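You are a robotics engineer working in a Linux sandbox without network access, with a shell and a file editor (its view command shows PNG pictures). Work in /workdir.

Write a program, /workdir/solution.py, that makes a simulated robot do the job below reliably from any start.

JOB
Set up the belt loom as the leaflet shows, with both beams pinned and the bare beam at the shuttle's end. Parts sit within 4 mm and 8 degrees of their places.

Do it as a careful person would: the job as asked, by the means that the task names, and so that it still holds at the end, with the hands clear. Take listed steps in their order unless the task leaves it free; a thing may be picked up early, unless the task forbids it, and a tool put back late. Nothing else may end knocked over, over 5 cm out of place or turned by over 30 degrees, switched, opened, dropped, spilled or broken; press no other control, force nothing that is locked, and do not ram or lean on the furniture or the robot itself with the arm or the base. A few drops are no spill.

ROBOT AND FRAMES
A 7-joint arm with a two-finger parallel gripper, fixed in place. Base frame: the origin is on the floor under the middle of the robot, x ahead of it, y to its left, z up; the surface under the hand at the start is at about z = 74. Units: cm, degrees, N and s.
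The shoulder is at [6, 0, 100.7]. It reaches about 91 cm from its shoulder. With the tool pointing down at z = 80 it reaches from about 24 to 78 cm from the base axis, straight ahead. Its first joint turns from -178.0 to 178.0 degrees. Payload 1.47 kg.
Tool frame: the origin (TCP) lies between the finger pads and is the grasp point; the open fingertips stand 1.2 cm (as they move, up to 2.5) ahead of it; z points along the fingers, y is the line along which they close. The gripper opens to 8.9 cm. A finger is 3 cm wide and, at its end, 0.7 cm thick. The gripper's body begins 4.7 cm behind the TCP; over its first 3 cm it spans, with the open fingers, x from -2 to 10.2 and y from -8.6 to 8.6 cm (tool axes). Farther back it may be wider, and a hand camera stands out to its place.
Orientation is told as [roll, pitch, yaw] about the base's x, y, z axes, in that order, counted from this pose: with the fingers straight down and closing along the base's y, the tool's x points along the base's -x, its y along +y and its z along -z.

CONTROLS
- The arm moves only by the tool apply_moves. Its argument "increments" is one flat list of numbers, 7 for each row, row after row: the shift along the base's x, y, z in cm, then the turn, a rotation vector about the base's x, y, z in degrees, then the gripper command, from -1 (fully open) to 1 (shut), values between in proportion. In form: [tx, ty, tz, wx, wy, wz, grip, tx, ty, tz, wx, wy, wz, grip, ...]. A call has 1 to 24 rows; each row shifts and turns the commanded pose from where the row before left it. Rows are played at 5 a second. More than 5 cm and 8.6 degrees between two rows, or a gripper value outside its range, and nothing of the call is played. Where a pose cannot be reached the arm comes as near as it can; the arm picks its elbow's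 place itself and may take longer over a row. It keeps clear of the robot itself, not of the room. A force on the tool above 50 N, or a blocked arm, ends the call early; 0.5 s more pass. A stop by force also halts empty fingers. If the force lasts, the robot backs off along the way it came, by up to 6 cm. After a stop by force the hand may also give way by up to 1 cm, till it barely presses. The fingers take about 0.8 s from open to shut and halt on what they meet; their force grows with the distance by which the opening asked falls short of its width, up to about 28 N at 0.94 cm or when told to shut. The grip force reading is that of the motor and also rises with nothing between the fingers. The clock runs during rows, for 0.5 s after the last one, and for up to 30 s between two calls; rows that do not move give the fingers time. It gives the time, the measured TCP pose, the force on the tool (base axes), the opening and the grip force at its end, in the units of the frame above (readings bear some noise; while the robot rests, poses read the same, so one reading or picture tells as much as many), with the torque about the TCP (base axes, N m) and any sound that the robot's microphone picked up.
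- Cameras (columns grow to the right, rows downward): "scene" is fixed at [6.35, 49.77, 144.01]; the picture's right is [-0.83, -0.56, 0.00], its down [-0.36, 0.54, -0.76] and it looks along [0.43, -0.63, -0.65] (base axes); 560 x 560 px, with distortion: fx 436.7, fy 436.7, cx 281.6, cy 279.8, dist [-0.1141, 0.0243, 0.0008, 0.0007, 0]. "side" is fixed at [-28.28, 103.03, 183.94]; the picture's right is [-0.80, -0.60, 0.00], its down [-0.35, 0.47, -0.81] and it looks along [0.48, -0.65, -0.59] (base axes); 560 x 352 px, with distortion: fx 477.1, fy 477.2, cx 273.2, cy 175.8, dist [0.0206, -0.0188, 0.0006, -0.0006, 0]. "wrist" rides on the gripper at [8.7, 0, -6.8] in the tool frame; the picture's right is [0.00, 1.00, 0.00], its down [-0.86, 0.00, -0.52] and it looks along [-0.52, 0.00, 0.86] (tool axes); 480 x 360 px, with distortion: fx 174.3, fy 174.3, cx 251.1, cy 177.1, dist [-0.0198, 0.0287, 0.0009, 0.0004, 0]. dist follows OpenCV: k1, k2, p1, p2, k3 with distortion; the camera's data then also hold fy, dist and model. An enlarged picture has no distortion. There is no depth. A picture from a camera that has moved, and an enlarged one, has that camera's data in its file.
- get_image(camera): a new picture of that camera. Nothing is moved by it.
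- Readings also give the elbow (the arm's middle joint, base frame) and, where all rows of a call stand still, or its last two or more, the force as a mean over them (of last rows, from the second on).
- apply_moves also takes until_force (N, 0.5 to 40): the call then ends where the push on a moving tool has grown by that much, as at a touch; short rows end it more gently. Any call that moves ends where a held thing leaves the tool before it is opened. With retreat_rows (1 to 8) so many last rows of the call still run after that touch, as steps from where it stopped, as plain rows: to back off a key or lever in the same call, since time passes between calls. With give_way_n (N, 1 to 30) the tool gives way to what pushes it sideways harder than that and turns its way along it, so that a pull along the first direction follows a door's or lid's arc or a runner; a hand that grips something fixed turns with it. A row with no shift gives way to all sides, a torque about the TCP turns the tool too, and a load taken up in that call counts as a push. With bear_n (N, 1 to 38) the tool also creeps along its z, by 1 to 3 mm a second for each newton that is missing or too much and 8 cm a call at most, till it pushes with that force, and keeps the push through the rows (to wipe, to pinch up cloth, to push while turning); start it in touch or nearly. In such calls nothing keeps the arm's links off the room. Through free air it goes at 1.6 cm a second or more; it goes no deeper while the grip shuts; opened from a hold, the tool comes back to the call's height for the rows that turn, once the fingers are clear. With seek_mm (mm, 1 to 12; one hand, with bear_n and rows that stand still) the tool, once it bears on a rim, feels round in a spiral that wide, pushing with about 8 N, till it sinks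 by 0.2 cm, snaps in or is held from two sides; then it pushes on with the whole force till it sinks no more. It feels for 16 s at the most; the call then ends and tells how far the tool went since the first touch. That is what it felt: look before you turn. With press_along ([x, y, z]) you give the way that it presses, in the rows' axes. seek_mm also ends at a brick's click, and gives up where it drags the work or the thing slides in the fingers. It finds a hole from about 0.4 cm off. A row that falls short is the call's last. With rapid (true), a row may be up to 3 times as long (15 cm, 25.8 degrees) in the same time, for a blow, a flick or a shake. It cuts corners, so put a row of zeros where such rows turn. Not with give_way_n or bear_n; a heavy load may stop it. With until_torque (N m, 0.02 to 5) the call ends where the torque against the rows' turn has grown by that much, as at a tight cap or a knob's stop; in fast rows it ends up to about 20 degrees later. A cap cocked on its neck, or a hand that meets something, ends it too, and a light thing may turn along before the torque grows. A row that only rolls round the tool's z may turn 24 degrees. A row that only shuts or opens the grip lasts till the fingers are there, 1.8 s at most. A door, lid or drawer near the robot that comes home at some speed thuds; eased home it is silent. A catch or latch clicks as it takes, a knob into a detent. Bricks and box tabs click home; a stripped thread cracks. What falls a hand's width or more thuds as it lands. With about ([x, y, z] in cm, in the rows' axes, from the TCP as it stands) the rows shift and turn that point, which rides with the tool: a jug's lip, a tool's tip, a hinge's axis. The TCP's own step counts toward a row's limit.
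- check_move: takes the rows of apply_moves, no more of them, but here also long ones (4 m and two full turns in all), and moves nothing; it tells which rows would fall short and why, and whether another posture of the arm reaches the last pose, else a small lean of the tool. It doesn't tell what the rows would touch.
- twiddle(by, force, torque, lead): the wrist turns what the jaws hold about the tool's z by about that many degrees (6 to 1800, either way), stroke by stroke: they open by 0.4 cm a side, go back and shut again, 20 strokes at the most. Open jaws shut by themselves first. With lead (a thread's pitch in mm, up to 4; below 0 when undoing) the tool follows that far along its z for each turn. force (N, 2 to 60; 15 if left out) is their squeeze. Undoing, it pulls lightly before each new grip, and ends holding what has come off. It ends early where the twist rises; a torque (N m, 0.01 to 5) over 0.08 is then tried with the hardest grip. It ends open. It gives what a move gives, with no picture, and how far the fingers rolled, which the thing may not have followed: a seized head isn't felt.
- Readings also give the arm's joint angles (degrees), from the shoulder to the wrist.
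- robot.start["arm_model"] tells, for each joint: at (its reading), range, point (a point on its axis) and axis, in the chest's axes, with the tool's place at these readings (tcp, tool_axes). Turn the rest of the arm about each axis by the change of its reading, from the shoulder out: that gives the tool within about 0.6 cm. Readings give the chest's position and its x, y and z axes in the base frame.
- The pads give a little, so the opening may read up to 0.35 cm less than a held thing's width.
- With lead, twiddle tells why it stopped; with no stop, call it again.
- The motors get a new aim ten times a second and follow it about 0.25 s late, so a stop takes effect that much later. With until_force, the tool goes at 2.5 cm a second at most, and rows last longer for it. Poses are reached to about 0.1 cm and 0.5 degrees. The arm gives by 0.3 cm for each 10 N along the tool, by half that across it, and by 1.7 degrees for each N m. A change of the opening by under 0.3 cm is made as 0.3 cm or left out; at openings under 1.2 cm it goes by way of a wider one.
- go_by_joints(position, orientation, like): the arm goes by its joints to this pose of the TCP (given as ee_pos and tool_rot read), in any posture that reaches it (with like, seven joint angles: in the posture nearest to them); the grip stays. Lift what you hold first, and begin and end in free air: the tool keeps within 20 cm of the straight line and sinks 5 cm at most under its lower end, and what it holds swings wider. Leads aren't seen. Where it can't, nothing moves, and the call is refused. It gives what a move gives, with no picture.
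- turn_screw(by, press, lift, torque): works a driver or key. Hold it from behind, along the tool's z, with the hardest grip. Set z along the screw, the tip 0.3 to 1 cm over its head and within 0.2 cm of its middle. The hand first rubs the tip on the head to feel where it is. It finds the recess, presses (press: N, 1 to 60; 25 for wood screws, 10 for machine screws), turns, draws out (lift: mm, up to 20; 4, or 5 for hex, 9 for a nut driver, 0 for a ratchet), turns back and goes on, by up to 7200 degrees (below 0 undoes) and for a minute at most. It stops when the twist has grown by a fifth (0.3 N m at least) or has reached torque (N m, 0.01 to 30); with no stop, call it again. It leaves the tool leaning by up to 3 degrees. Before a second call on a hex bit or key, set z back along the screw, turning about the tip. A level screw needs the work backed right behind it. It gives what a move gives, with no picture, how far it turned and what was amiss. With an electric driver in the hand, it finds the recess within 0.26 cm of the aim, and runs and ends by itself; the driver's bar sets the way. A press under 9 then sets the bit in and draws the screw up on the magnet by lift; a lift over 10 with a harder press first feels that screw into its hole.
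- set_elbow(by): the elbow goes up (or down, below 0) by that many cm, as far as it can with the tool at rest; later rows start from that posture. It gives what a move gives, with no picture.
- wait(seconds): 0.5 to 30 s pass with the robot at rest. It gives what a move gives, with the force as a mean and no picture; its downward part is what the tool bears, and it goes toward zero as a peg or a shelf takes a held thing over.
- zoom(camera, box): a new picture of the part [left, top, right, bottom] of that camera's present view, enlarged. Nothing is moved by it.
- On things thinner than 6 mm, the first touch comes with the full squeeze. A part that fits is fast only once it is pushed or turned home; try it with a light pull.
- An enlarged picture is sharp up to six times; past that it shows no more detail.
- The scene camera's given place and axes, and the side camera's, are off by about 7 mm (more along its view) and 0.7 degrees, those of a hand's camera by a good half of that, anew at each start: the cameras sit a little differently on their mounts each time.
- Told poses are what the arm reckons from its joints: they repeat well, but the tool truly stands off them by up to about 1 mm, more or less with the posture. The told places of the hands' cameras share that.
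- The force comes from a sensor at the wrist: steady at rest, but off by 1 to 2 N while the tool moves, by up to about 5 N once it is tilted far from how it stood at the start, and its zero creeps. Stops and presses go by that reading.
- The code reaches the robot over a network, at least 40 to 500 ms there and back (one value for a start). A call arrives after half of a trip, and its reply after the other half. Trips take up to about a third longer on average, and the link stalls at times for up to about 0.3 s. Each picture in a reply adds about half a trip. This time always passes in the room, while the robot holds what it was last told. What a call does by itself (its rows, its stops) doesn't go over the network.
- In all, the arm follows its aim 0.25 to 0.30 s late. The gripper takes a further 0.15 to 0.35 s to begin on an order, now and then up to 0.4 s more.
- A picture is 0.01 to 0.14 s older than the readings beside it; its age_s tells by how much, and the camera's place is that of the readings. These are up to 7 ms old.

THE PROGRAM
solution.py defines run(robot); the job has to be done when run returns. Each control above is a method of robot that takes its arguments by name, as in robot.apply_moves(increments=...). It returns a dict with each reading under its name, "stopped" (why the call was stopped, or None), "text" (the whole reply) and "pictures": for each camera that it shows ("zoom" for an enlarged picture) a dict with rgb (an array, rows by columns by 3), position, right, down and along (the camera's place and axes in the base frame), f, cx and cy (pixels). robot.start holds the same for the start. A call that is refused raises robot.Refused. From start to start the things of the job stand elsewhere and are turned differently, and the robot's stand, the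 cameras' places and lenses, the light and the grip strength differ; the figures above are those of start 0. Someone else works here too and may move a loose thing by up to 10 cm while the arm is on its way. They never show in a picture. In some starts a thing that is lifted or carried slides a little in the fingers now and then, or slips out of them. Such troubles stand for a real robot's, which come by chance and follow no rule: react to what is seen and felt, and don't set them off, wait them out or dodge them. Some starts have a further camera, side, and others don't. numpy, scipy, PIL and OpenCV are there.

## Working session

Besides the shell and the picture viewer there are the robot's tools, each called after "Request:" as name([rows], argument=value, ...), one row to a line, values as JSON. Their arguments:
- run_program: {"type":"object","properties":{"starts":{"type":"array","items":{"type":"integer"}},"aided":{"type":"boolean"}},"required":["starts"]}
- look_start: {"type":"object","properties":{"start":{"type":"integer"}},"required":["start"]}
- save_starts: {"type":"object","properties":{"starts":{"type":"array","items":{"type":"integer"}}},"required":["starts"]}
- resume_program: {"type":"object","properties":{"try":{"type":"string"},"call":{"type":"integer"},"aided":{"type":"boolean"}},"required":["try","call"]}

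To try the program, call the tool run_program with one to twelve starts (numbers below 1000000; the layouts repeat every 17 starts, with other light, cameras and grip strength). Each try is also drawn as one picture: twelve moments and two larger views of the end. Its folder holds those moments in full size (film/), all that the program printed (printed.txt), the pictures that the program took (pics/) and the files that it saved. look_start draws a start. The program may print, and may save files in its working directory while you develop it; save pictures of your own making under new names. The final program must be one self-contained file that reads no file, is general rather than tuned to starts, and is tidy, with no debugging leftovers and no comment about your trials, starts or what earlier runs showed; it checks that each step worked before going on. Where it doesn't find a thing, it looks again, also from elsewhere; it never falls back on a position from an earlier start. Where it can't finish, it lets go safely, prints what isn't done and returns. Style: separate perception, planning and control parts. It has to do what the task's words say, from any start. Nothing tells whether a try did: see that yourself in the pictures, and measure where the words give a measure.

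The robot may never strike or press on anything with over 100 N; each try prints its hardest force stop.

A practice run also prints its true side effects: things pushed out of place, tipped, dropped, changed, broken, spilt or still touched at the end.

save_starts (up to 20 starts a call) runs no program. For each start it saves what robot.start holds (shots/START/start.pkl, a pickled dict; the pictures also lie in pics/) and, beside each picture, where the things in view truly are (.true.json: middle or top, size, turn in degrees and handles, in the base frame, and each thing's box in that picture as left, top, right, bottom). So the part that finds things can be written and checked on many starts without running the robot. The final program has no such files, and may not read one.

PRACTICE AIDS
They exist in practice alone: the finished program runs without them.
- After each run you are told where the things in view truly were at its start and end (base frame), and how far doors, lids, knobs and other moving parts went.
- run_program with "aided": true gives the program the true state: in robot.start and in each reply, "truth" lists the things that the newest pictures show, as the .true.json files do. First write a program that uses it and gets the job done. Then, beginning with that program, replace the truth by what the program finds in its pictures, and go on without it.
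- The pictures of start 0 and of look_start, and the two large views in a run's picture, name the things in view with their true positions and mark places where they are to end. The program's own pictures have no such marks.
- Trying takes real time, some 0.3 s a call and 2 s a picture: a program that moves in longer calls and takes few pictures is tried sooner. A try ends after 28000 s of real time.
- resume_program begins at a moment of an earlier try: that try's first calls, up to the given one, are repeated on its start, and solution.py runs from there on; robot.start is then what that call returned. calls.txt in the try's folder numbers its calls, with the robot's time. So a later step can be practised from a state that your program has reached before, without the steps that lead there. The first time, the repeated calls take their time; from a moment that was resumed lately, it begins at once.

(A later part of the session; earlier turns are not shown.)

```bash
cd /workdir && sed -n 420,680p src/20_perception.py
```

```text
        """For each point, the share of the views that see one of the materials there."""
        looks = np.count_nonzero(self.seen, axis=1)
        return np.count_nonzero(self.seen & materials, axis=1) / np.maximum(looks, 3)

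    def index(self, offsets):
        return np.round(offsets / self.CELL).astype(int) @ self.STRIDES

    def evidence(self, kind):
        """A function that rates a pose of this kind, when shifted sideways by each of some spots."""
        cells = np.zeros(np.prod(self.CELLS), np.float32)
        cells[self.index(self.points - self.CORNER)] = self.shares(kind.palette) ** 2

        def rate(pose, spots=np.zeros((1, 3)), thinning=1):
            inside, outside = (
                cells.take(self.index(spots)[:, None] + self.index(carry(pose, points[::thinning]) - self.CORNER),
                           mode='clip').mean(axis=1) for points in probes(kind.shape))
            return inside - outside

        return rate

    def guesses(self, kind, stands):
        """Scores and poses at which a thing of this kind could rest, best first."""
        rate, core = self.evidence(kind), kind.shape.solids[0]
        berths = [stand.pose @ berth.pose for stand in stands for berth in RACKED + LOOM
                  if berth.stand is stand.kind and berth.kind is kind]
        found = [(1.35 * rate(pose)[0], pose) for pose in berths]
        likely = self.points[self.shares(core.material) > 0.3]
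        surfaces = np.full(len(likely), TABLE_TOP)
        for stand in stands:
            surfaces[stand.underlies(likely)] = stand.centre[2] + stand.shape.corners[:, 2].max()
        for rest, surface in itertools.product(kind.rests, np.unique(surfaces)):
            lying = raised(rest, kind.resting(rest, surface))
            anchor = carry(lying, core.centre)
            spots = likely[(surfaces == surface) & (abs(likely[:, 2] - anchor[2]) <= self.CELL / 2)] * (1 - UP)
            for yaw in range(0, 360, 6):
                found += self.peaks(rate, yawed(yaw) @ frame(anchor * (UP - 1)) @ lying, spots)
        return sorted(found, key=lambda guess: -guess[0])

    def leaning_guesses(self, kind, _stands):
        """The same for a part that has come to rest at any angle, against something else."""
        if kind not in PARTS:
            return []
        rate, core = self.evidence(kind), kind.shape.solids[0]
        spots = self.points[(self.shares(core.material) > 0.5) & (self.shares(kind.palette) > 0.75)
                            & (abs(self.points[:, 2] - TABLE_TOP - 7) < 6.5)] - self.CORNER * UP
        spots = spots[::1 + len(spots) // 3000]
        found = []
        for turn in Rotation.random(1500, random_state=0).as_rotvec(degrees=True):
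            found += self.peaks(rate, frame(self.CORNER * UP, turn) @ frame(-core.centre), spots)
        return sorted(found, key=lambda guess: -guess[0])

    @staticmethod
    def peaks(rate, pose, spots):
        spots = spots[np.argsort(-rate(pose, spots, 8))[:60]]
        scores = rate(pose, spots)
        while len(scores) and scores.max() > 0.1:
            spot = spots[scores.argmax()]
            yield scores.max(), frame(spot) @ pose
            scores[length(spots - spot) < 2.5] = 0


RESTING = (0.3, 0.3, 0.06, 0.5, 0.5, 7.0)


def best_fit(kind, poses, views, screens, spread=RESTING):
    """Fit a thing of this kind from each of the poses; give the one that the views bear out best."""
    bodies = [Body(kind, pose) for pose in poses]
    for body in bodies:
        Fit(views, {body: spread}, screens).search(1.2).refine(0.5, 0.25, 0.12, 0.06)
        body.support = support(body, views, screens)
        note('guess', kind.name, body.pose, body.support)  # DEV
    return max(bodies, key=lambda body: body.support + 0.03 * body.pose[2, 2])


def find(kind, count, guesses, views, known):
    """Up to so many bodies of this kind that the views bear out, best first."""
    found = []
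    solid = [body for body in known if body.kind in PARTS and kind is not PIN]
    while guesses and len(found) < count + 3 and sum(body.support > 0.55 for body in found) < count:
        top_score, top_pose = guesses[0]
        if Body(kind, top_pose).clashes(solid, 0.3):
            guesses = guesses[1:]
            continue
        near = [length(pose[:2, 3] - top_pose[:2, 3]) < 0.6 * kind.shape.radius for _, pose in guesses]
        rivals = []
        for score, pose in itertools.compress(guesses, near):
            if len(rivals) == 8 or (rivals and score < 0.6 * top_score):
                break
            if all(kind.mismatch(pose, other)[1] > 20 or abs(pose[2, 3] - other[2, 3]) > 0.5
                   for other in rivals):
                rivals.append(pose)
        body = best_fit(kind, rivals, views, known)
        note('spot', kind.name, top_score, len(rivals), body.pose, body.support)  # DEV
        body.support *= not body.clashes(solid)
        found.append(body)
        guesses = list(itertools.compress(guesses, np.logical_not(near)))
        if body.support > 0.4:
            guesses = [guess for guess in guesses if not Body(kind, guess[1]).clashes([body])]
    return sorted(found, key=lambda body: -body.support)[:count]


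def spread_about(pivot, body, spread):
    """The ways in which a body may be off, given along and about the axes of another pose."""
    axes = pivot[:3, :3]
    swing = np.radians(np.cross(axes.T, body.centre - pivot[:3, 3])).T
    return np.block([[axes, swing], [np.zeros((3, 3)), axes]]) * spread


def levelled(body):
    """The body's pose, set flat on the table."""
    yaw = np.degrees(np.arctan2(body.pose[1, 0], body.pose[0, 0]))
    return frame((*body.centre[:2], body.kind.resting(np.eye(4))), (0, 0, yaw))


def fit_held(part, view, hand):
    """Fit a part between the fingers, where it may have slid. Tells whether it was made out."""
    pads = hand.pose @ frame((0, 0, 1.5))

    def fitted(pose, slide):
        body = Body(part.kind, pose)
        spread = spread_about(pads, body, (slide, 0.1, slide, 0.7, 10 * slide, 0.7))
        Fit([view], {body: spread}).refine(0.25, 0.15, 0.08, 0.04, 0.04)
        body.support = edge_support(body, [view], [])
        return body

    unmoved = fitted(part.pose, 0.08)
    for slide, twists in ((1.0, np.linspace(-8, 8, 13)), (2.6, np.linspace(-50, 50, 55))):
        steps = np.arange(-slide, slide, 0.1)
        shifts = np.array(list(itertools.product(steps, [0], steps))) @ pads[:3, :3].T
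        turns = [pads @ frame(turn=(0, twist, 0)) @ inverse(pads) @ unmoved.pose for twist in twists]
        best = max((fitted(pose, 0.4) for pose in scan(part.shape, view, turns, shifts)),
                   key=lambda body: body.support, default=unmoved)
        note('held', difference(inverse(hand.pose) @ unmoved.pose, inverse(hand.pose) @ part.pose), unmoved.support, difference(inverse(hand.pose) @ best.pose, inverse(hand.pose) @ part.pose)[::2], best.support)  # DEV
        best = best if best.support > unmoved.support + 0.02 else unmoved
        if best.support > 0.6 and length(best.centre - part.centre) < 0.3:
            break
    if best.support > 0.45:
        part.pose = best.pose
    return best.support > 0.45


class Bench:
    """What is known of the things on the table."""

    CREDIBLE = 0.36

    def __init__(self):
        self.bodies = []
        self.table = self.paint = np.zeros((0, 3))

    def all(self, *kinds):
        return [body for body in self.bodies if body.kind in kinds]

    def besides(self, body):
        return [other for other in self.bodies if other is not body]

    def missing(self, held):
        """How many things of each kind are neither known on the table nor held."""
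        return Counter({kind: kind.count for kind in KINDS}) - Counter(
            body.kind for body in (*self.bodies, held) if body)

    @property
    def base(self):
        return self.all(BASE)[0]

    def seat(self, berth, like):
        """The pose of a part in a berth of the loom, turned most like a given pose."""
        return berth.kind.twin_nearest(self.base.pose @ berth.pose, like)

    def occupant(self, berth):
        """The part that sits properly in a berth of the loom. A beam may be rolled: its pin rights it."""
        for body in self.all(berth.kind) if self.all(BASE) else []:
            offset = difference(inverse(self.seat(berth, body.pose)) @ body.pose, np.eye(4))
            roll = {RED_BEAM: 20, BARE_BEAM: 20, ROD: np.inf}.get(body.kind, 6)
            if length(offset[:3]) < 0.34 and length(offset[3:] / (6, roll, 6)) < 1:
                return body
        return None

    def fitted(self):
        return [part for part in map(self.occupant, LOOM) if part]

    def open_berths(self):
        return [berth for berth in LOOM if not self.occupant(berth)]

    def calibrate(self, views):
        """Fit the camera's seat on its mount to the base. Tells whether the base was found."""
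        camera = views[0].camera
        if not self.all(BASE):
            camera.balance(views)
        found = self.all(BASE) or find(BASE, 1, Volume(views).guesses(BASE, []), views, [])
        for base in found:
            base.pose = levelled(base)
            Fit(views, {base: (1, 1, 0.01, 0.01, 0.01, 3), camera: (0.4, 0.4, 1, 0.4, 0.4, 0.4)},
                self.bodies).refine(2, 1.5, 1, 0.7, 0.5, 0.3, 0.2, 0.1, 0.05)
            base.support = support(base, views, self.bodies)
            note('calibrate', camera.pose, base.pose, base.support)  # DEV
        return any(base.support > 0.5 for base in found)

    def survey(self, views, held):
        """Keep the things that are still where they were, and search for the others."""
        volume, fitted = Volume(views), self.fitted()
        self.table, self.paint = volume.table, volume.paint
        for body in self.bodies:
            if body not in fitted and body.kind is not BASE:
                Fit(views, {body: RESTING}, self.bodies).refine(0.25, 0.12, 0.06)
        note('kept', [(body.kind.name[:5], support(body, views, self.bodies)) for body in self.bodies])  # DEV
        self.bodies = [body for body in self.bodies
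                       if support(body, views, self.bodies) > (0.42 if body in fitted else 0.58)]
        for body in self.bodies:
            volume.explain(body)
        for guess in (volume.guesses, volume.leaning_guesses):
            for kind, count in self.missing(held).items():
                for body in find(kind, count, guess(kind, self.all(*STANDS)), views, self.bodies):
                    note('found', kind.name, body.pose, body.support)  # DEV
                    if body.support > self.CREDIBLE:
                        self.bodies.append(body)
                        volume.explain(body)

    def stranger_near(self, point, view):
        """Whether something now hides table that was bare, close to the point."""
        known = cv2.dilate(view.silhouette(self.bodies + view.screens), np.ones((19, 19)))
        things = (view.materials & (OAK | WALNUT | GREY | RED) > 0) & (known == 0)
        things = cv2.morphologyEx(np.uint8(things), cv2.MORPH_OPEN, np.ones((7, 7)))
        area = view.sample(things, self.paint[length((self.paint - point)[:, :2]) < 14]).sum() * Volume.CELL ** 2
        note('stranger', area)  # DEV
        return area > 4

    def inspect(self, part, poses, views, screens=(), spread=(0.2, 0.2, 0.06, 0.5, 0.5, 4.0)):
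        """Fit a part afresh to close views, from each of the poses. Tells whether it is there."""
        screens = [*self.besides(part), *screens]
        best = best_fit(part.kind, poses, views, screens, spread)
        edges = edge_support(best, views, screens)
        note('inspect', part.kind.name, best.pose, difference(best.pose, part.pose), best.support, edges)  # DEV
        show('inspect', views, [best], screens)  # DEV
        there = best.support > self.CREDIBLE and edges > 0.5
        if there:
            part.pose = best.pose
        return there

    def inspect_seated(self, part, berth, views, screens=()):
        """The same for a part that should be in a berth."""
        seat = self.seat(berth, part.pose)
        rolls = (0, -9, 9, -18, 18) if part.kind in BEAMS else (0,)
        play = {SHUTTLE: (0.1, 0.1, 0.06, 1, 1, 1), ROD: (0.2, 0.2, 0.06, 0.5, 0.5, 2),
                **dict.fromkeys(BEAMS, (0.08, 0.2, 0.06, 0.5, 4, 0.7))}.get(part.kind, (0.08, 0.08, 0.08, 1, 1, 2))
        spread = spread_about(seat, Body(part.kind, seat), play)
        poses = [*(seat @ frame(turn=(0, roll, 0)) for roll in rolls), part.pose]
        return self.inspect(part, poses, views, screens, spread)

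    def refit_base(self, views, screens=()):
        """Fit the base afresh, together with the parts in it. Tells whether it is there."""
        base, fitted = self.base, self.fitted()
        screens, before = [*self.bodies, *screens], base.pose
        fit = Fit(views, {base: (0.15, 0.15, 0.08, 0.04, 0.04, 0.2)}, screens,
                  [part for part in fitted if part.kind in (SHUTTLE, *POSTS)])
        fit.priors = [levelled(base)]
        fit.search(0.5).refine(0.2, 0.1, 0.05, 0.05)
        for part in set(fitted) - set(fit.riders):
            part.pose = base.pose @ inverse(before) @ part.pose
        note('base', difference(base.pose, before), support(base, views, screens))  # DEV
        return support(base, views, screens) > 0.42
```

```bash
cd /workdir && cat src/30_planning.py
```

```text
# ======================================================================================
# Planning
# ======================================================================================

FINGERS_DOWN = frame(turn=(0, 180, 0))
HOVER = 7.0
CRUISE = TABLE_TOP + 16


def pointing(yaw, tilt=0.0, roll=0.0):
    """The tool's turn: fingers down, leant about the closing line, then across it, then yawed."""
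    return yawed(yaw) @ frame(turn=(roll, 0, 0)) @ FINGERS_DOWN @ frame(turn=(0, tilt, 0))


def survey_poses(turn):
    """Tool poses from which the hand camera sees all of the table that the arm can reach.

    Each turn gives other ones.
    """
    swivel, back = (0, 18, -18)[turn % 3], (0, 7, 3)[turn % 3]
    rows = ((90, -12, 35, (-43, -17, 18)), (180, 8, 32, (37, 0, -38)), (270, -12, 35, (-20, 15, 42)))
    return [frame((54 - back - y * y / 200, y, TABLE_TOP + height)) @ pointing(yaw + swivel, tilt)
            for yaw, tilt, height, ys in rows for y in ys]


class Linkage:
    """The arm's kinematics."""

    def __init__(self, start):
        model, chest = start['arm_model'], frame(start['chest position'])
        chest[:3, :3] = np.transpose(start['chest axes'])
        tool = frame(model['tcp'])
        tool[:3, :3] = np.transpose(model['tool_axes'])
        self.tool = chest @ tool
        self.readings, self.ranges = np.array(model['at']), np.array(model['range'])
        self.points = carry(chest, np.array(model['point']))
        self.axes = unit(np.array(model['axis']) @ chest[:3, :3].T)
        self.shoulder, elbow, wrist = self.points[[1, 3, 5]]
        self.span = length(elbow - self.shoulder) + length(wrist - elbow)

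    def forward(self, joints):
        """The tool's pose, and the point and axis of each joint."""
        moved, points, axes = np.eye(4), [], []
        for point, axis, angle in zip(self.points, self.axes, joints - self.readings):
            points.append(carry(moved, point))
            axes.append(moved[:3, :3] @ axis)
            turn = frame(turn=axis * angle)
            turn[:3, 3] = point - turn[:3, :3] @ point
            moved = moved @ turn
        return moved @ self.tool, np.array(points), np.array(axes)

    def posture(self, tool):
        """Joint angles that reach the pose comfortably with the elbow up, or None."""
        x, y, _ = tool[:3, 3] - 24 * tool[:3, 2] - self.shoulder
        azimuth, yaw = np.degrees([np.arctan2(y, x), np.arctan2(-tool[0, 1], tool[1, 1])])
        joints, used = np.array([azimuth, 10, 0, 105, 0, 85, 180 + azimuth - yaw]), [0, 1, 3, 4, 5, 6]
        for _ in range(14):
            pose, points, axes = self.forward(joints)
            error = difference(tool, pose)
            if length(error) < 0.05:
                joints[6] = (joints[6] + 180) % 360 - 180
                inside = np.all((joints > self.ranges[:, 0] + 7) & (joints < self.ranges[:, 1] - 7))
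                bent = length(points[5] - self.shoulder) < self.span - 0.8 and joints[5] > 10
                return joints if inside and bent else None
            slopes = np.hstack([np.radians(np.cross(axes, pose[:3, 3] - points)), axes])[used].T
            step = np.linalg.solve(slopes.T @ slopes + 1e-4 * np.eye(6), slopes.T @ error)
            joints[used] += step * min(1, 30 / abs(step).max())
        return None


class Terrain:
    """The height of everything on the table, widened by several margins."""

    CELL = 0.25
    CORNER = np.array([-20.0, -100.0])
    CELLS = np.array([560, 800])
    CROWDING = {1.75: 0.0, 1.0: 0.7, 0.5: 2.0, 0.25: 5.0}
    WIDE = 4.0

    def __init__(self, bodies):
        heights = np.full(self.CELLS, TABLE_TOP, np.float32)
        for body in bodies:
            points = carry(body.pose, body.shape.skin[0])
            np.maximum.at(heights, self.cells(points), np.float32(points[:, 2]))
        heights = cv2.morphologyEx(heights, cv2.MORPH_CLOSE, np.ones((3, 3)))
        self.maps = {}
        for margin in (*self.CROWDING, self.WIDE):
            size = 2 * round(margin / self.CELL) + 1
            self.maps[margin] = cv2.dilate(heights, cv2.getStructuringElement(cv2.MORPH_ELLIPSE, (size, size)))

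    def cells(self, points):
        cells = ((points[:, :2] - self.CORNER) / self.CELL).astype(int)
        return tuple(np.clip(cells, 0, self.CELLS - 1).T)

    def headroom(self, points, margin):
        return (points[:, 2] - self.maps[margin][self.cells(points)]).min()

    def crowding(self, points):
        """The cost of coming straight down to these points."""
        return next((cost for margin, cost in self.CROWDING.items() if self.headroom(points, margin) > -0.05),
                    np.inf)

    def room(self, points):
        """How far each point is from the nearest thing."""
        bare = self.maps[self.CELL] <= TABLE_TOP
        return self.CELL * ndimage.distance_transform_edt(bare)[self.cells(points)]


@lru_cache(maxsize=None)
def hand_points(opening):
    solids = fingers(opening).shape.solids
    return np.vstack([PALM, *(solid.skin(0.35 if solid.centre[2] > -1 else 0.8) for solid in solids)])


# A way to hold a part: the tool's pose in the part's frame, and the width between the pads.
Grip = namedtuple('Grip', 'cost pose width')
# One pick and place; slack is how much wider than the part the fingers open at either end.
Plan = namedtuple('Plan', 'cost part grip goal berth pick_slack place_slack')
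NO_PLAN = Plan(np.inf, *[None] * 6)


@lru_cache(maxsize=None)
def grips(kind):
    def signed(angles):
        return sorted({sign * angle for angle in angles for sign in (-1, 1)})

    handling = HANDLING[kind]
    return [Grip(hold_rank + 1.5 * depth_rank + 4 * width_rank + abs(roll) / 8,
                 frame((0, *hold)) @ pointing(spin, tilt, roll) @ frame((0, 0, depth - FINGERTIP)), width)
            for hold_rank, hold in enumerate(handling.holds)
            for depth_rank, depth in enumerate(handling.depths)
            for width_rank, (width, spins) in enumerate(handling.widths.items()) for spin in spins
            for tilt in signed(handling.tilts) for roll in signed(handling.rolls)]


def alike(kind, pose):
    return pose @ kind.twins[::max(1, len(kind.twins) // 24)]


def release_height(berth):
    """A pin is let go just short of its seat, as pressing on the beam's end would tip the beam."""
    return 0.45 if berth and berth.kind is PIN else 0.0


def lean_cost(tool):
    lean = np.degrees(np.arccos(np.clip(-tool[..., 2, 2], -1, 1)))
    return np.where(lean < 62, (lean / 18) ** 2, np.inf)


class Planner:
    """Chooses grips, places to set things down, and routes."""

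    SLACKS = {2.0: 0.0, 1.3: 0.5, 0.8: 1.5}

    def __init__(self, linkage, bench):
        self.linkage, self.bench = linkage, bench

    def terrain(self, without=None):
        return Terrain(self.bench.besides(without))

    def strain(self, tool, terrain):
        """The cost of working at a pose, for the arm."""
        low = self.linkage.posture(tool)
        high = None if low is None else self.linkage.posture(raised(tool, HOVER + 2))
        if high is None:
            return np.inf
        points = self.linkage.forward(low)[1]
        if terrain.headroom(np.linspace(points[3], points[5], 8), Terrain.WIDE) < 7:
            return np.inf
        spare = self.linkage.span - length(self.linkage.forward(high)[1][5] - self.linkage.shoulder)
        return max(0, 3 - spare) + max(0, abs(low[6]) - 150) / 20 + max(0, 28 - low[5]) / 8

    def approach(self, tool, width, terrain):
        """The cost of opening or shutting the hand at a pose, and the slack to open it by."""
        cost, slack = min((cost + terrain.crowding(carry(tool, hand_points(round(width + slack, 1)))), slack)
                          for slack, cost in self.SLACKS.items())
        return (cost + self.strain(tool, terrain) if cost < np.inf else cost), slack

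    def transfer(self, part, start, goal, berth, terrain, limit=np.inf):
        """The cheapest way to take a part from one pose to another, if it is under the limit."""
        ends, choices = alike(part.kind, goal), grips(part.kind)
        poses = np.array([grip.pose for grip in choices])
        bounds = (np.array([grip.cost for grip in choices]) + lean_cost(start @ poses))[:, None] \
            + lean_cost(ends @ poses[:, None])
        known = {}

        def approach(tool, width):
            key = tuple(np.round(tool[:3], 2).ravel())
            if key not in known:
                known[key] = self.approach(tool, width, terrain)
            return known[key]

        best = NO_PLAN
        for row, column in zip(*np.unravel_index(np.argsort(bounds, axis=None), bounds.shape)):
            if bounds[row, column] >= min(limit, best.cost):
                break
            grip, end = choices[row], ends[column]
            picking, pick_slack = approach(start @ grip.pose, grip.width)
            if bounds[row, column] + picking < min(limit, best.cost):
                placing, place_slack = approach(raised(end @ grip.pose, release_height(berth)), grip.width)
                cost = bounds[row, column] + picking + placing
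                if cost < min(limit, best.cost):
                    best = Plan(cost, part, grip, end, berth, pick_slack, place_slack)
        return best

    def free_spots(self, terrain, count=2):
        """Bare places on the table that are handy for the arm."""
        spots = self.bench.table[::7]
        outline = cv2.convexHull(np.float32(spots[:, :2]))
        inset = [cv2.pointPolygonTest(outline, spot[:2], True) for spot in spots]
        reach = length((spots - self.linkage.shoulder)[:, :2])
        merit = np.minimum(np.minimum(terrain.room(spots), inset), 13) - 0.25 * abs(reach - 46)
        for _ in range(count):
            spot = spots[merit.argmax()]
            yield spot
            merit[length(spots - spot) < 15] = -np.inf

    def layovers(self, kind, terrain):
        """Poses in which a part can be set down on the bare table."""
        for spot, rest, yaw in itertools.product(self.free_spots(terrain), kind.rests, range(0, 360, 45)):
            pose = frame((*spot[:2], kind.resting(rest)), (0, 0, yaw)) @ rest
            if terrain.crowding(carry(pose, kind.shape.skin[0])) == 0:
                yield pose

    def fitting(self, parts, berths):
        """The best move that brings one of the parts to one of the berths, or on its way there."""
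        best = NO_PLAN
        terrains = {part: self.terrain(part) for part in parts}
        for part, berth in itertools.product(parts, berths):
            plan = self.transfer(part, part.pose, self.bench.base.pose @ berth.pose, berth,
                                 terrains[part], best.cost)
            best = plan if plan.cost < best.cost else best
        total, detour = best.cost, 16
        for part, berth in itertools.product(parts, berths):
            for layover in self.layovers(part.kind, terrains[part]) if total > detour else ():
                first = self.transfer(part, part.pose, layover, None, terrains[part], total - detour)
                if first.cost < np.inf:
                    second = self.transfer(part, layover, self.bench.base.pose @ berth.pose, berth,
                                           terrains[part], total - detour - first.cost)
                    if second.cost < np.inf:
                        best, total = first, detour + first.cost + second.cost
        return best

    def clearing(self, parts):
        """The best move that takes the first of the parts that can be got at to a bare place."""
        best = NO_PLAN
        for part in parts:
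            terrain = self.terrain(part)
            for layover in self.layovers(part.kind, self.terrain()):
                plan = self.transfer(part, part.pose, layover, None, terrain, best.cost)
                best = plan if plan.cost < best.cost else best
            if best is not NO_PLAN:
                break
        return best

    def due_berths(self):
        """The open berths of the leaflet's earliest step that is not done."""
        berths = self.bench.open_berths()
        return [berth for berth in berths if berth.kind is berths[0].kind]

    def next_move(self):
        """Fit a part that is due; but first take off what lies loose on the loom or is in the way."""
        berths, fitted = self.due_berths(), self.bench.fitted()
        loose = [part for part in self.bench.all(*PARTS) if part not in fitted]
        strays = [part for part in loose if self.bench.base.underlies(part.corners).any()]
        due = [part for part in strays or loose if part.kind is berths[0].kind]
        plan = self.fitting(due, berths)
        if plan is NO_PLAN and (due or strays):
            places = np.array([part.centre for part in due]
                              + [self.bench.seat(berth, np.eye(4))[:3, 3] for berth in berths])
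            gaps = {part: part.gap(places).min() for part in loose if part not in due}
            neighbours = sorted((part for part in gaps if gaps[part] < 8), key=gaps.get)
            plan = self.clearing(strays + neighbours + due)
        return plan

    def onward(self, part, grip):
        """Where best to take a part that is already held: to a berth, else to a bare place."""
        terrain = self.terrain()
        berths = [(self.bench.seat(berth, part.pose), berth) for berth in self.due_berths()
                  if berth.kind is part.kind]
        for goals in (berths, ((pose, None) for pose in self.layovers(part.kind, terrain))):
            best = NO_PLAN
            for goal, berth in goals:
                for end in alike(part.kind, goal):
                    tool = raised(end @ grip.pose, release_height(berth))
                    if lean_cost(tool) < best.cost:
                        cost, slack = self.approach(tool, grip.width, terrain)
                        if cost + lean_cost(tool) < best.cost:
                            best = Plan(cost + lean_cost(tool), part, grip, end, berth, None, slack)
            if best is not NO_PLAN:
                break
        return best

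    def aloft(self, tool, load, height, inward):
        """The pose lifted until all of the load is above a height, and drawn in towards mid reach."""
        pose = raised(tool, max(0, height - carry(tool, load)[:, 2].min()))
        radial = (tool[:3, 3] - self.linkage.shoulder) * (1 - UP)
        pose[:3, 3] -= unit(radial) * np.clip(length(radial) - 42, -inward, inward)
        return pose

    def route(self, start, end, load):
        """Two poses above the start and the end, between which the arm can swing by its joints."""
        terrain = self.terrain()
        for extra, inward in ((0, 0), (0, 4), (0, 9), (6, 9), (6, 16), (14, 16), (14, 30)):
            poses = [self.aloft(tool, load, CRUISE + extra, inward) for tool in (start, end)]
            postures = [self.linkage.posture(pose) for pose in poses]
            if any(posture is None for posture in postures):
                continue
            path = (self.linkage.forward(joints)[0] for joints in np.linspace(*postures, 25))
            if all(terrain.headroom(carry(pose, load), Terrain.WIDE) > 2 for pose in path):
                return poses
        return poses

    def viewpoints(self, target):
        """Tool poses from which the hand camera sees a point closely from three sides."""
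        x, y, _ = target - self.linkage.shoulder
        azimuth = np.degrees(np.arctan2(y, x))
        poses = (frame(target) @ pointing(azimuth + side, tilt) @ frame((2, 0, -19))
                 for side, tilt in ((270, -15), (180, 15), (90, -15)))
        return [pose for pose in poses if self.linkage.posture(pose) is not None]
```

```bash
cd /workdir && cat src/40_control.py && cat dev/tail.py && cat build.py && cat dev/ed.py
```

```text
# ======================================================================================
# Control
# ======================================================================================

class Setback(Exception):
    """A step did not go as planned."""


class Arm:
    """Moves the tool and the fingers, and takes pictures with the hand camera."""

    def __init__(self, robot):
        self.robot, self.reading = robot, robot.start
        self.full_opening = 8.88
        self.grip = -1.0
        self.camera = Camera(robot.start['pictures']['wrist'], self.tool)

    @property
    def tool(self):
        turn = Rotation.from_euler('xyz', self.reading['tool_rot'], degrees=True)
        return frame(self.reading['ee_pos'], turn.as_rotvec(degrees=True)) @ FINGERS_DOWN

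    @property
    def width(self):
        return round(self.reading['width'], 1)

    @property
    def hand(self):
        return Body(fingers(self.width), self.tool)

    def play(self, steps, **options):
        """Play rows of steps. Tells whether all of them ran."""
        for first in range(0, len(steps), 24):
            rows = [float(value) for step in steps[first:first + 24] for value in (*step, self.grip)]
            self.reading = self.robot.apply_moves(increments=rows, **options)
            if self.reading['stopped']:
                note('stopped', self.reading['stopped'][8:60], self.reading['force'], self.tool)  # DEV
                return False
        return True

    def move(self, pose, pace=3.0, **options):
        """Go straight to a pose, at so many centimetres a row."""
        step = difference(pose, self.tool)
        count = int(max(length(step[:3]) / pace, length(step[3:]) / 7)) + 1
        return self.play([step / count] * count, **options)

    def settle(self, pose, tolerance=0.03):
        """Go to a pose, correcting for the friction in the joints until the tool stands over it."""
        for _ in range(8):
            self.move(pose, 0.5)
            if length(difference(pose, self.tool)[:2]) < tolerance:
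                break
        note('settle', _, difference(self.tool, pose))  # DEV

    def swing(self, pose, posture):
        turn = Rotation.from_matrix((pose @ FINGERS_DOWN.T)[:3, :3]).as_euler('xyz', degrees=True)
        self.reading = self.robot.go_by_joints(position=pose[:3, 3].tolist(), orientation=turn.tolist(),
                                               like=posture.tolist())
        if self.reading['stopped']: note('swing stopped', self.reading['stopped'])  # DEV
        return not self.reading['stopped']

    def open_to(self, width):
        self.grip = float(np.clip(1 - 2 * width / self.full_opening, -1, 1))
        self.play([np.zeros(6)])

    def look(self, points=None):
        """A view of the points, or else of all that lies in front of the fingers."""
        if points is None:
            points = carry(self.tool, np.array([[16, -26, 26], [16, 26, 26], [-22, 0, 26]]))
        reply = self.robot.zoom(camera='wrist', box=self.camera.box_round(points, self.tool))
        return View(self.camera, reply['pictures']['zoom'], [self.hand])


class Job:
    """Builds the loom part by part, checking each step and looking round afresh after a setback."""

    PATIENCE = 12
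    SHIFTS = ((0, 0), (-0.08, 0), (0.08, 0), (-0.2, 0), (0.2, 0), (0, 0.1), (0, -0.1))

    def __init__(self, robot):
        self.arm, self.bench, self.linkage = Arm(robot), Bench(), Linkage(robot.start)
        self.planner = Planner(self.linkage, self.bench)
        self.surveys = 0
        self.calibrated = self.just_surveyed = False
        self.held = self.grip = None

    # Getting about

    def carried(self):
        """The held part, at its present pose."""
        self.held.pose = self.arm.tool @ inverse(self.grip.pose)
        return self.held

    def load(self):
        """Points on the hand and on what it holds, in the tool's frame."""
        points = hand_points(self.arm.width)
        if self.held:
            points = np.vstack([points, carry(inverse(self.grip.pose), self.held.shape.skin[0])])
        return points

    def check_hold(self):
        if self.held and self.arm.width < self.grip.width - 0.6:
            name, self.held = self.held.kind.name, None
            raise Setback(f'the {name} slipped out of the fingers')

    def insist(self, arrived):
        self.check_hold()
        if not arrived:
            raise Setback('the arm was stopped on its way')

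    def cross(self, pose):
        """Go up, and across above everything to a place over the pose."""
        lifted, over = self.planner.route(self.arm.tool, pose, self.load())
        posture = self.linkage.posture(over)
        if posture is None:
            raise Setback('a pose is out of reach')
        if apart(lifted, self.arm.tool) > 0.5:
            self.insist(self.arm.move(lifted))
        self.insist(self.arm.swing(over, posture))

    def rise(self):
        self.arm.move(raised(self.arm.tool, np.clip(CRUISE + 5 - self.arm.tool[2, 3], 0, HOVER)), 1.5)

    # Looking

    def look_at(self, *bodies):
        return self.arm.look(np.vstack([body.corners for body in bodies]))

    def views_from(self, poses, points=None):
        if not self.held:
            self.arm.open_to(self.arm.full_opening)
        views = []
        for pose in poses:
            self.cross(pose)
            if apart(pose, self.arm.tool) > 1:
                self.insist(self.arm.move(pose))
            views.append(self.arm.look(points))
            if self.held:
                views[-1].ignore(Body(self.held.kind, self.carried().pose))
        return views

    def loom_views(self):
        base = self.bench.base
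        return self.views_from(self.planner.viewpoints(base.centre + 3 * UP),
                               np.vstack([base.corners, base.corners + 6 * UP]))

    def survey(self):
        """Look over the whole table, and again from elsewhere while a part is missing."""
        for _ in range(3):
            views = self.views_from(survey_poses(self.surveys))
            self.surveys += 1
            if self.calibrated or self.bench.calibrate(views):
                self.bench.survey(views, self.held)
            show('survey', views, self.bench.bodies, [])  # DEV
            if self.bench.all(BASE) and not self.calibrated:
                self.calibrated = self.bench.calibrate(self.loom_views() + views)
            if self.calibrated and not set(self.bench.missing(self.held)) & {BASE, *PARTS}:
                break
        if not self.bench.all(BASE):
            raise Setback('the base was not found')
        self.just_surveyed = True

    def approach(self, pose, height):
        """Go to a height over the pose, if a look from above shows nothing new round it."""
        self.cross(raised(pose, height))
        surveyed, self.just_surveyed = self.just_surveyed, False
        if not surveyed:
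            spot = pose[:3, 3] * (1 - UP) + TABLE_TOP * UP
            view = self.arm.look(spot + np.c_[circle(14), np.zeros(24)])
            if self.held:
                view.ignore(self.carried())
            if self.bench.stranger_near(spot, view):
                show('stranger', [view], self.bench.bodies, [])  # DEV
                raise Setback('something on the table has been moved')
        self.insist(self.arm.move(raised(pose, height), 2.0))

    # Picking

    def close_in(self, plan):
        """Come down over the part, looking on the way. Gives the pose to grip it at, if the plan holds."""
        part, grip = plan.part, plan.grip
        planned = part.pose @ grip.pose
        tips = carry(planned, hand_points(self.arm.width))[:, 2].min()
        above = min(part.corners[:, 2].max() + 0.8 - tips, HOVER - 1)
        for height, options in ((above, {'pace': 1.5}), (0.5, {'pace': 0.5, 'until_force': 5})):
            if not self.bench.inspect(part, part.pose @ part.kind.lookalikes, [self.look_at(part)]):
                self.bench.bodies.remove(part)
                raise Setback(f'the {part.kind.name} is not where it was seen')
            part.pose = part.kind.twin_nearest(part.pose, planned @ inverse(grip.pose))
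            tool = part.pose @ grip.pose
            if apart(tool, planned) > 1.2 or part in self.bench.fitted():
                return None
            self.insist(self.arm.move(raised(tool, height), **options))
        return tool

    def pick(self, plan):
        """Take up the plan's part. Tells whether it did; if not, the part lies otherwise than it seemed."""
        part, grip = plan.part, plan.grip
        self.arm.open_to(grip.width + plan.pick_slack)
        self.approach(part.pose @ grip.pose, HOVER)
        tool = self.close_in(plan)
        if tool is None:
            self.rise()
            return False
        self.arm.settle(raised(tool, 0.5), 0.08)
        if not self.arm.move(tool, 0.15, until_force=4):
            self.arm.move(raised(self.arm.tool, 0.08))
        note('at pick', difference(self.arm.tool, tool)[:3], self.arm.reading['force'])  # DEV
        self.arm.open_to(0)
        note('shut', self.arm.reading['width'], self.arm.reading['force'])  # DEV
        if abs(self.arm.width - grip.width) > 0.4:
            self.arm.open_to(max(self.arm.width, grip.width) + plan.pick_slack)
            self.bench.bodies.remove(part)
            raise Setback(f'the fingers did not get the {part.kind.name}')
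        self.bench.bodies.remove(part)
        miss = (inverse(tool) @ self.arm.tool)[:3, 3]
        self.held, self.grip = part, grip._replace(pose=grip.pose @ frame(miss * (1, 0, 1)))
        self.insist(self.arm.move(raised(self.arm.tool, 3.5), 0.7))
        return True

    # Placing

    def beam_under(self, pin_seat):
        return min(((self.bench.occupant(berth), berth) for berth in LOOM if berth.kind in BEAMS),
                   key=lambda pair: length(self.bench.seat(pair[1], pin_seat)[:3, 3] - pin_seat[:3, 3]))

    def sight(self, plan):
        """Fit the loom and the held part in the same views.

        Gives two poses of the tool: the one over which the part enters, and the one that seats it.
        """
        part, goal = self.carried(), plan.goal
        views = [self.arm.look(np.vstack([part.corners + UP, part.corners - 2 * UP]))]
        if not fit_held(part, views[0], self.arm.hand):
            show('sight', views, self.bench.bodies + [part], [])  # DEV
            raise Setback(f'the {part.kind.name} cannot be made out between the fingers')
        self.grip = self.grip._replace(pose=inverse(part.pose) @ self.arm.tool)
        offset = np.zeros(3)
        if plan.berth:
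            views.append(self.look_at(self.bench.base))
            if not self.bench.refit_base(views, [part]):
                raise Setback('the base is no longer where it was')
            goal = self.bench.seat(plan.berth, goal)
        if plan.berth and part.kind is PIN:
            beam, berth = self.beam_under(goal)
            if not beam or not self.bench.inspect_seated(beam, berth, views, [part]):
                raise Setback('a beam is out of its slots')
            offset = min((carry(beam.pose, np.array([0, y, 1.2])) - goal[:3, 3] for y in (-7.8, 7.8)), key=length)
        show('sight', views, self.bench.bodies + [part], [])  # DEV
        note('sight', difference(part.pose, goal), offset)  # DEV
        return frame(offset * (1 - UP)) @ goal @ self.grip.pose, goal @ self.grip.pose

    def beam_tipped(self, plan):
        """Whether the pin has pushed the beam's end down instead of entering its hole."""
        beam, berth = self.beam_under(plan.goal)
        return not self.bench.inspect_seated(beam, berth, [self.look_at(beam)], [self.carried()])

    def lower(self, plan, entering, seated):
        """Lower the held part into its berth by feel. Tells whether it went in."""
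        arm, entry, release = self.arm, HANDLING[self.held.kind].entry, release_height(plan.berth)
        arm.settle(raised(entering, entry + 0.25))
        going = arm.move(raised(entering, entry - 0.35), 0.12, until_force=8)
        note('entered', going, difference(arm.tool, entering)[:3], arm.reading['force'])  # DEV
        if going and self.held.kind is PIN:
            going = not self.beam_tipped(plan) and arm.move(raised(seated, entry - 1.5), 0.2, until_force=8)
        if going:
            arm.move(raised(seated, release or -0.15), 0.25, until_force=6)
        self.check_hold()
        note('lowered', difference(arm.tool, seated)[:3], arm.reading['force'])  # DEV
        return arm.tool[2, 3] - seated[2, 3] < release + min(entry / 2, 0.6)

    def insert(self, plan, entering):
        """Try until the part goes in: each miss is followed by a try where the chamfer pushed it to."""
        for shift in self.SHIFTS:
            offset = self.arm.tool[:3, :2] @ shift * (1 - UP)
            for _ in range(2):
                self.insist(self.arm.move(raised(entering, HANDLING[self.held.kind].entry + 0.8), 0.7))
                entering, seated = self.sight(plan)
                if self.lower(plan, frame(offset) @ entering, frame(offset) @ seated):
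                    return
                offset = np.clip(difference(self.arm.tool, entering)[:3], -0.3, 0.3) * (1 - UP)
        raise Setback(f'the {self.held.kind.name} does not go in')

    def let_go(self, slack):
        self.bench.bodies.append(self.carried())
        self.held = None
        self.arm.open_to(self.grip.width + slack)
        self.arm.move(raised(self.arm.tool, HOVER), 1.5)

    def check(self, plan):
        part = plan.part
        views = [self.look_at(part)]
        if plan.berth:
            views.append(self.look_at(self.bench.base))
            seen = self.bench.refit_base(views) and self.bench.inspect_seated(part, plan.berth, views)
        else:
            seen = self.bench.inspect(part, [plan.goal, part.pose], views)
        note('check', inverse(self.bench.base.pose) @ part.pose)  # DEV
        if not seen:
            self.bench.bodies.remove(part)
            raise Setback(f'the {part.kind.name} is not where it was put')

    def place(self, plan):
        """Put the held part in its place, unless it has slid so far that a new plan is needed."""
        planned = plan.goal @ self.grip.pose
        self.approach(planned, 3.5 + (HANDLING[self.held.kind].entry if plan.berth else 0))
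        entering, seated = self.sight(plan)
        if apart(seated, planned) > 0.6:
            return
        if plan.berth:
            self.insert(plan, entering)
        else:
            self.insist(self.arm.move(raised(seated, 0.6), 0.5, until_force=6))
            self.arm.move(raised(seated, -0.3), 0.12, until_force=3)
        self.let_go(plan.place_slack)
        self.check(plan)

    # The whole job

    def step(self):
        plan = self.planner.onward(self.carried(), self.grip) if self.held else self.planner.next_move()
        if plan is NO_PLAN:
            raise Setback(f'no way was found to fit the {self.planner.due_berths()[0].kind.name}')
        note('==== plan', plan.part.kind.name, plan.cost, plan.part.pose @ plan.grip.pose, plan.goal @ plan.grip.pose, plan.pick_slack, plan.place_slack, bool(plan.berth))  # DEV
        if self.held or self.pick(plan):
            self.place(plan)

    def confirm(self):
        """Look at the finished loom from three sides. Tells whether every part is in its place."""
        views = self.loom_views()
        if not self.bench.refit_base(views):
            raise Setback('the base is no longer where it was')
        for berth in LOOM:
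            part = self.bench.occupant(berth)
            if part and not self.bench.inspect_seated(part, berth, views):
                self.bench.bodies.remove(part)
                raise Setback(f'a {part.kind.name} is out of its place')
            note('final', berth.kind.name, part and difference(inverse(self.bench.seat(berth, part.pose)) @ part.pose, np.eye(4)))  # DEV
        return not self.bench.open_berths()

    def work(self):
        unsure, best, tries = True, 0, 0
        while tries < self.PATIENCE:
            try:
                if unsure:
                    self.rise()
                    self.survey()
                    unsure = False
                if self.held or self.bench.open_berths():
                    self.step()
                elif self.confirm():
                    return
            except Setback as setback:
                note('SETBACK', setback)  # DEV
                unsure = True
            done = len(self.bench.fitted())
            best, tries = max(best, done), 0 if done > best else tries + 1


def run(robot):
    Job(robot).work()

# ---- dev
import os,time,pickle,warnings,traceback
warnings.filterwarnings('ignore',message='Gimbal')
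cv2.setNumThreads(1)
_log=open('log.txt','w'); _S={'n':0,'job':None,'t0':time.time()}; os.makedirs('dbg',exist_ok=True)
def fmt(a):
    if isinstance(a,np.ndarray) and a.shape==(4,4): return '[%.2f %.2f %.2f|%.1f %.1f %.1f]'%(*a[:3,3],*Rotation.from_matrix(a[:3,:3]).as_euler('xyz',degrees=True))
    if isinstance(a,(float,np.floating)) or (isinstance(a,np.ndarray) and a.ndim==0): return '%.2f'%a
    if isinstance(a,(np.ndarray,tuple,list)): return '('+' '.join(fmt(x) for x in a)+')'
    return str(a)
def note(tag,*a):
    j=_S['job']; print('%.0f'%(j.arm.reading['t'] if j else 0),tag,*map(fmt,a),file=_log,flush=True)
def show(tag,views,bodies,screens):
    _S['n']+=1; note('show',_S['n'],tag); cam=views[0].camera
    pk=lambda bs:[(b.kind.name if b.kind.name!='fingers' else _S['job'].arm.width,b.pose) for b in bs]
    pickle.dump(dict(views=[(cv2.imencode('.jpg',v.rgb,[1,97,cv2.IMWRITE_JPEG_SAMPLING_FACTOR,cv2.IMWRITE_JPEG_SAMPLING_FACTOR_444])[1],v.focal,v.middle,v.pose) for v in views],vs=[pk(v.screens) for v in views],cam=(cam.pose,cam.paint),bodies=pk(bodies),screens=pk(screens),tool=_S['job'].arm.tool),open('dbg/%03d_%s.pkl'%(_S['n'],tag),'wb'))
_init=Job.__init__
def _i(s,r): _init(s,r); _S['job']=s
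Job.__init__=_i
_run=run
class _Spy:
    def __init__(s,r): s.r=r; s.seen=list(r.start.get('truth') or [])
    def __getattr__(s,n): return getattr(s.r,n)
    def zoom(s,**k):
        a=s.r.zoom(**k); j=_S['job']
        for t in a.get('truth') or []:
            if j.held and t['name'].endswith(j.held.kind.name) and length(j.carried().centre-t['centre'])<3:
                note('truth-held',j.arm.tool[:3,:3].T@(t['centre']-j.held.centre),t['tilt']); continue
            if not any(t['name']==u['name'] and length(np.subtract(t['centre'],u['centre']))<.25 for u in s.seen):
                s.seen.append(t); note('truth',t['name'],t['centre'],t['yaw'],t['tilt'])
        return a
def run(robot):
    try: _run(_Spy(robot))
    except Exception: traceback.print_exc(file=_log); print(traceback.format_exc()[-300:])
    note('END real %.0f cpu %.0f'%(time.time()-_S['t0'],time.process_time()))
import glob,sys
s=''.join(open(f).read() for f in sorted(glob.glob('/workdir/src/*.py')))
if 'final' in sys.argv: s=''.join(l for l in s.splitlines(True) if not l.rstrip().endswith('# DEV'))
else:
    s+=open('/workdir/dev/tail.py').read()
    for a in sys.argv[1:]: s+=open(a).read()
open('/workdir/solution.py','w').write(s); compile(s,'solution.py','exec'); print(len(s.splitlines()),'lines')
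def sub(f,a,b,n=1):
    f='/workdir/'+f; s=open(f).read(); assert s.count(a)>=1,('missing',a[:60]); assert n!=1 or s.count(a)==1,('many',a[:60]); open(f,'w').write(s.replace(a,b))
def span(f,a,z,b):
    f='/workdir/'+f; s=open(f).read(); i=s.index(a); j=s.index(z,i+1) if z else len(s); open(f,'w').write(s[:i]+b+s[j:])
H,K,P,PL,C='src/00_head.py','src/10_kit.py','src/20_perception.py','src/30_planning.py','src/40_control.py'
```

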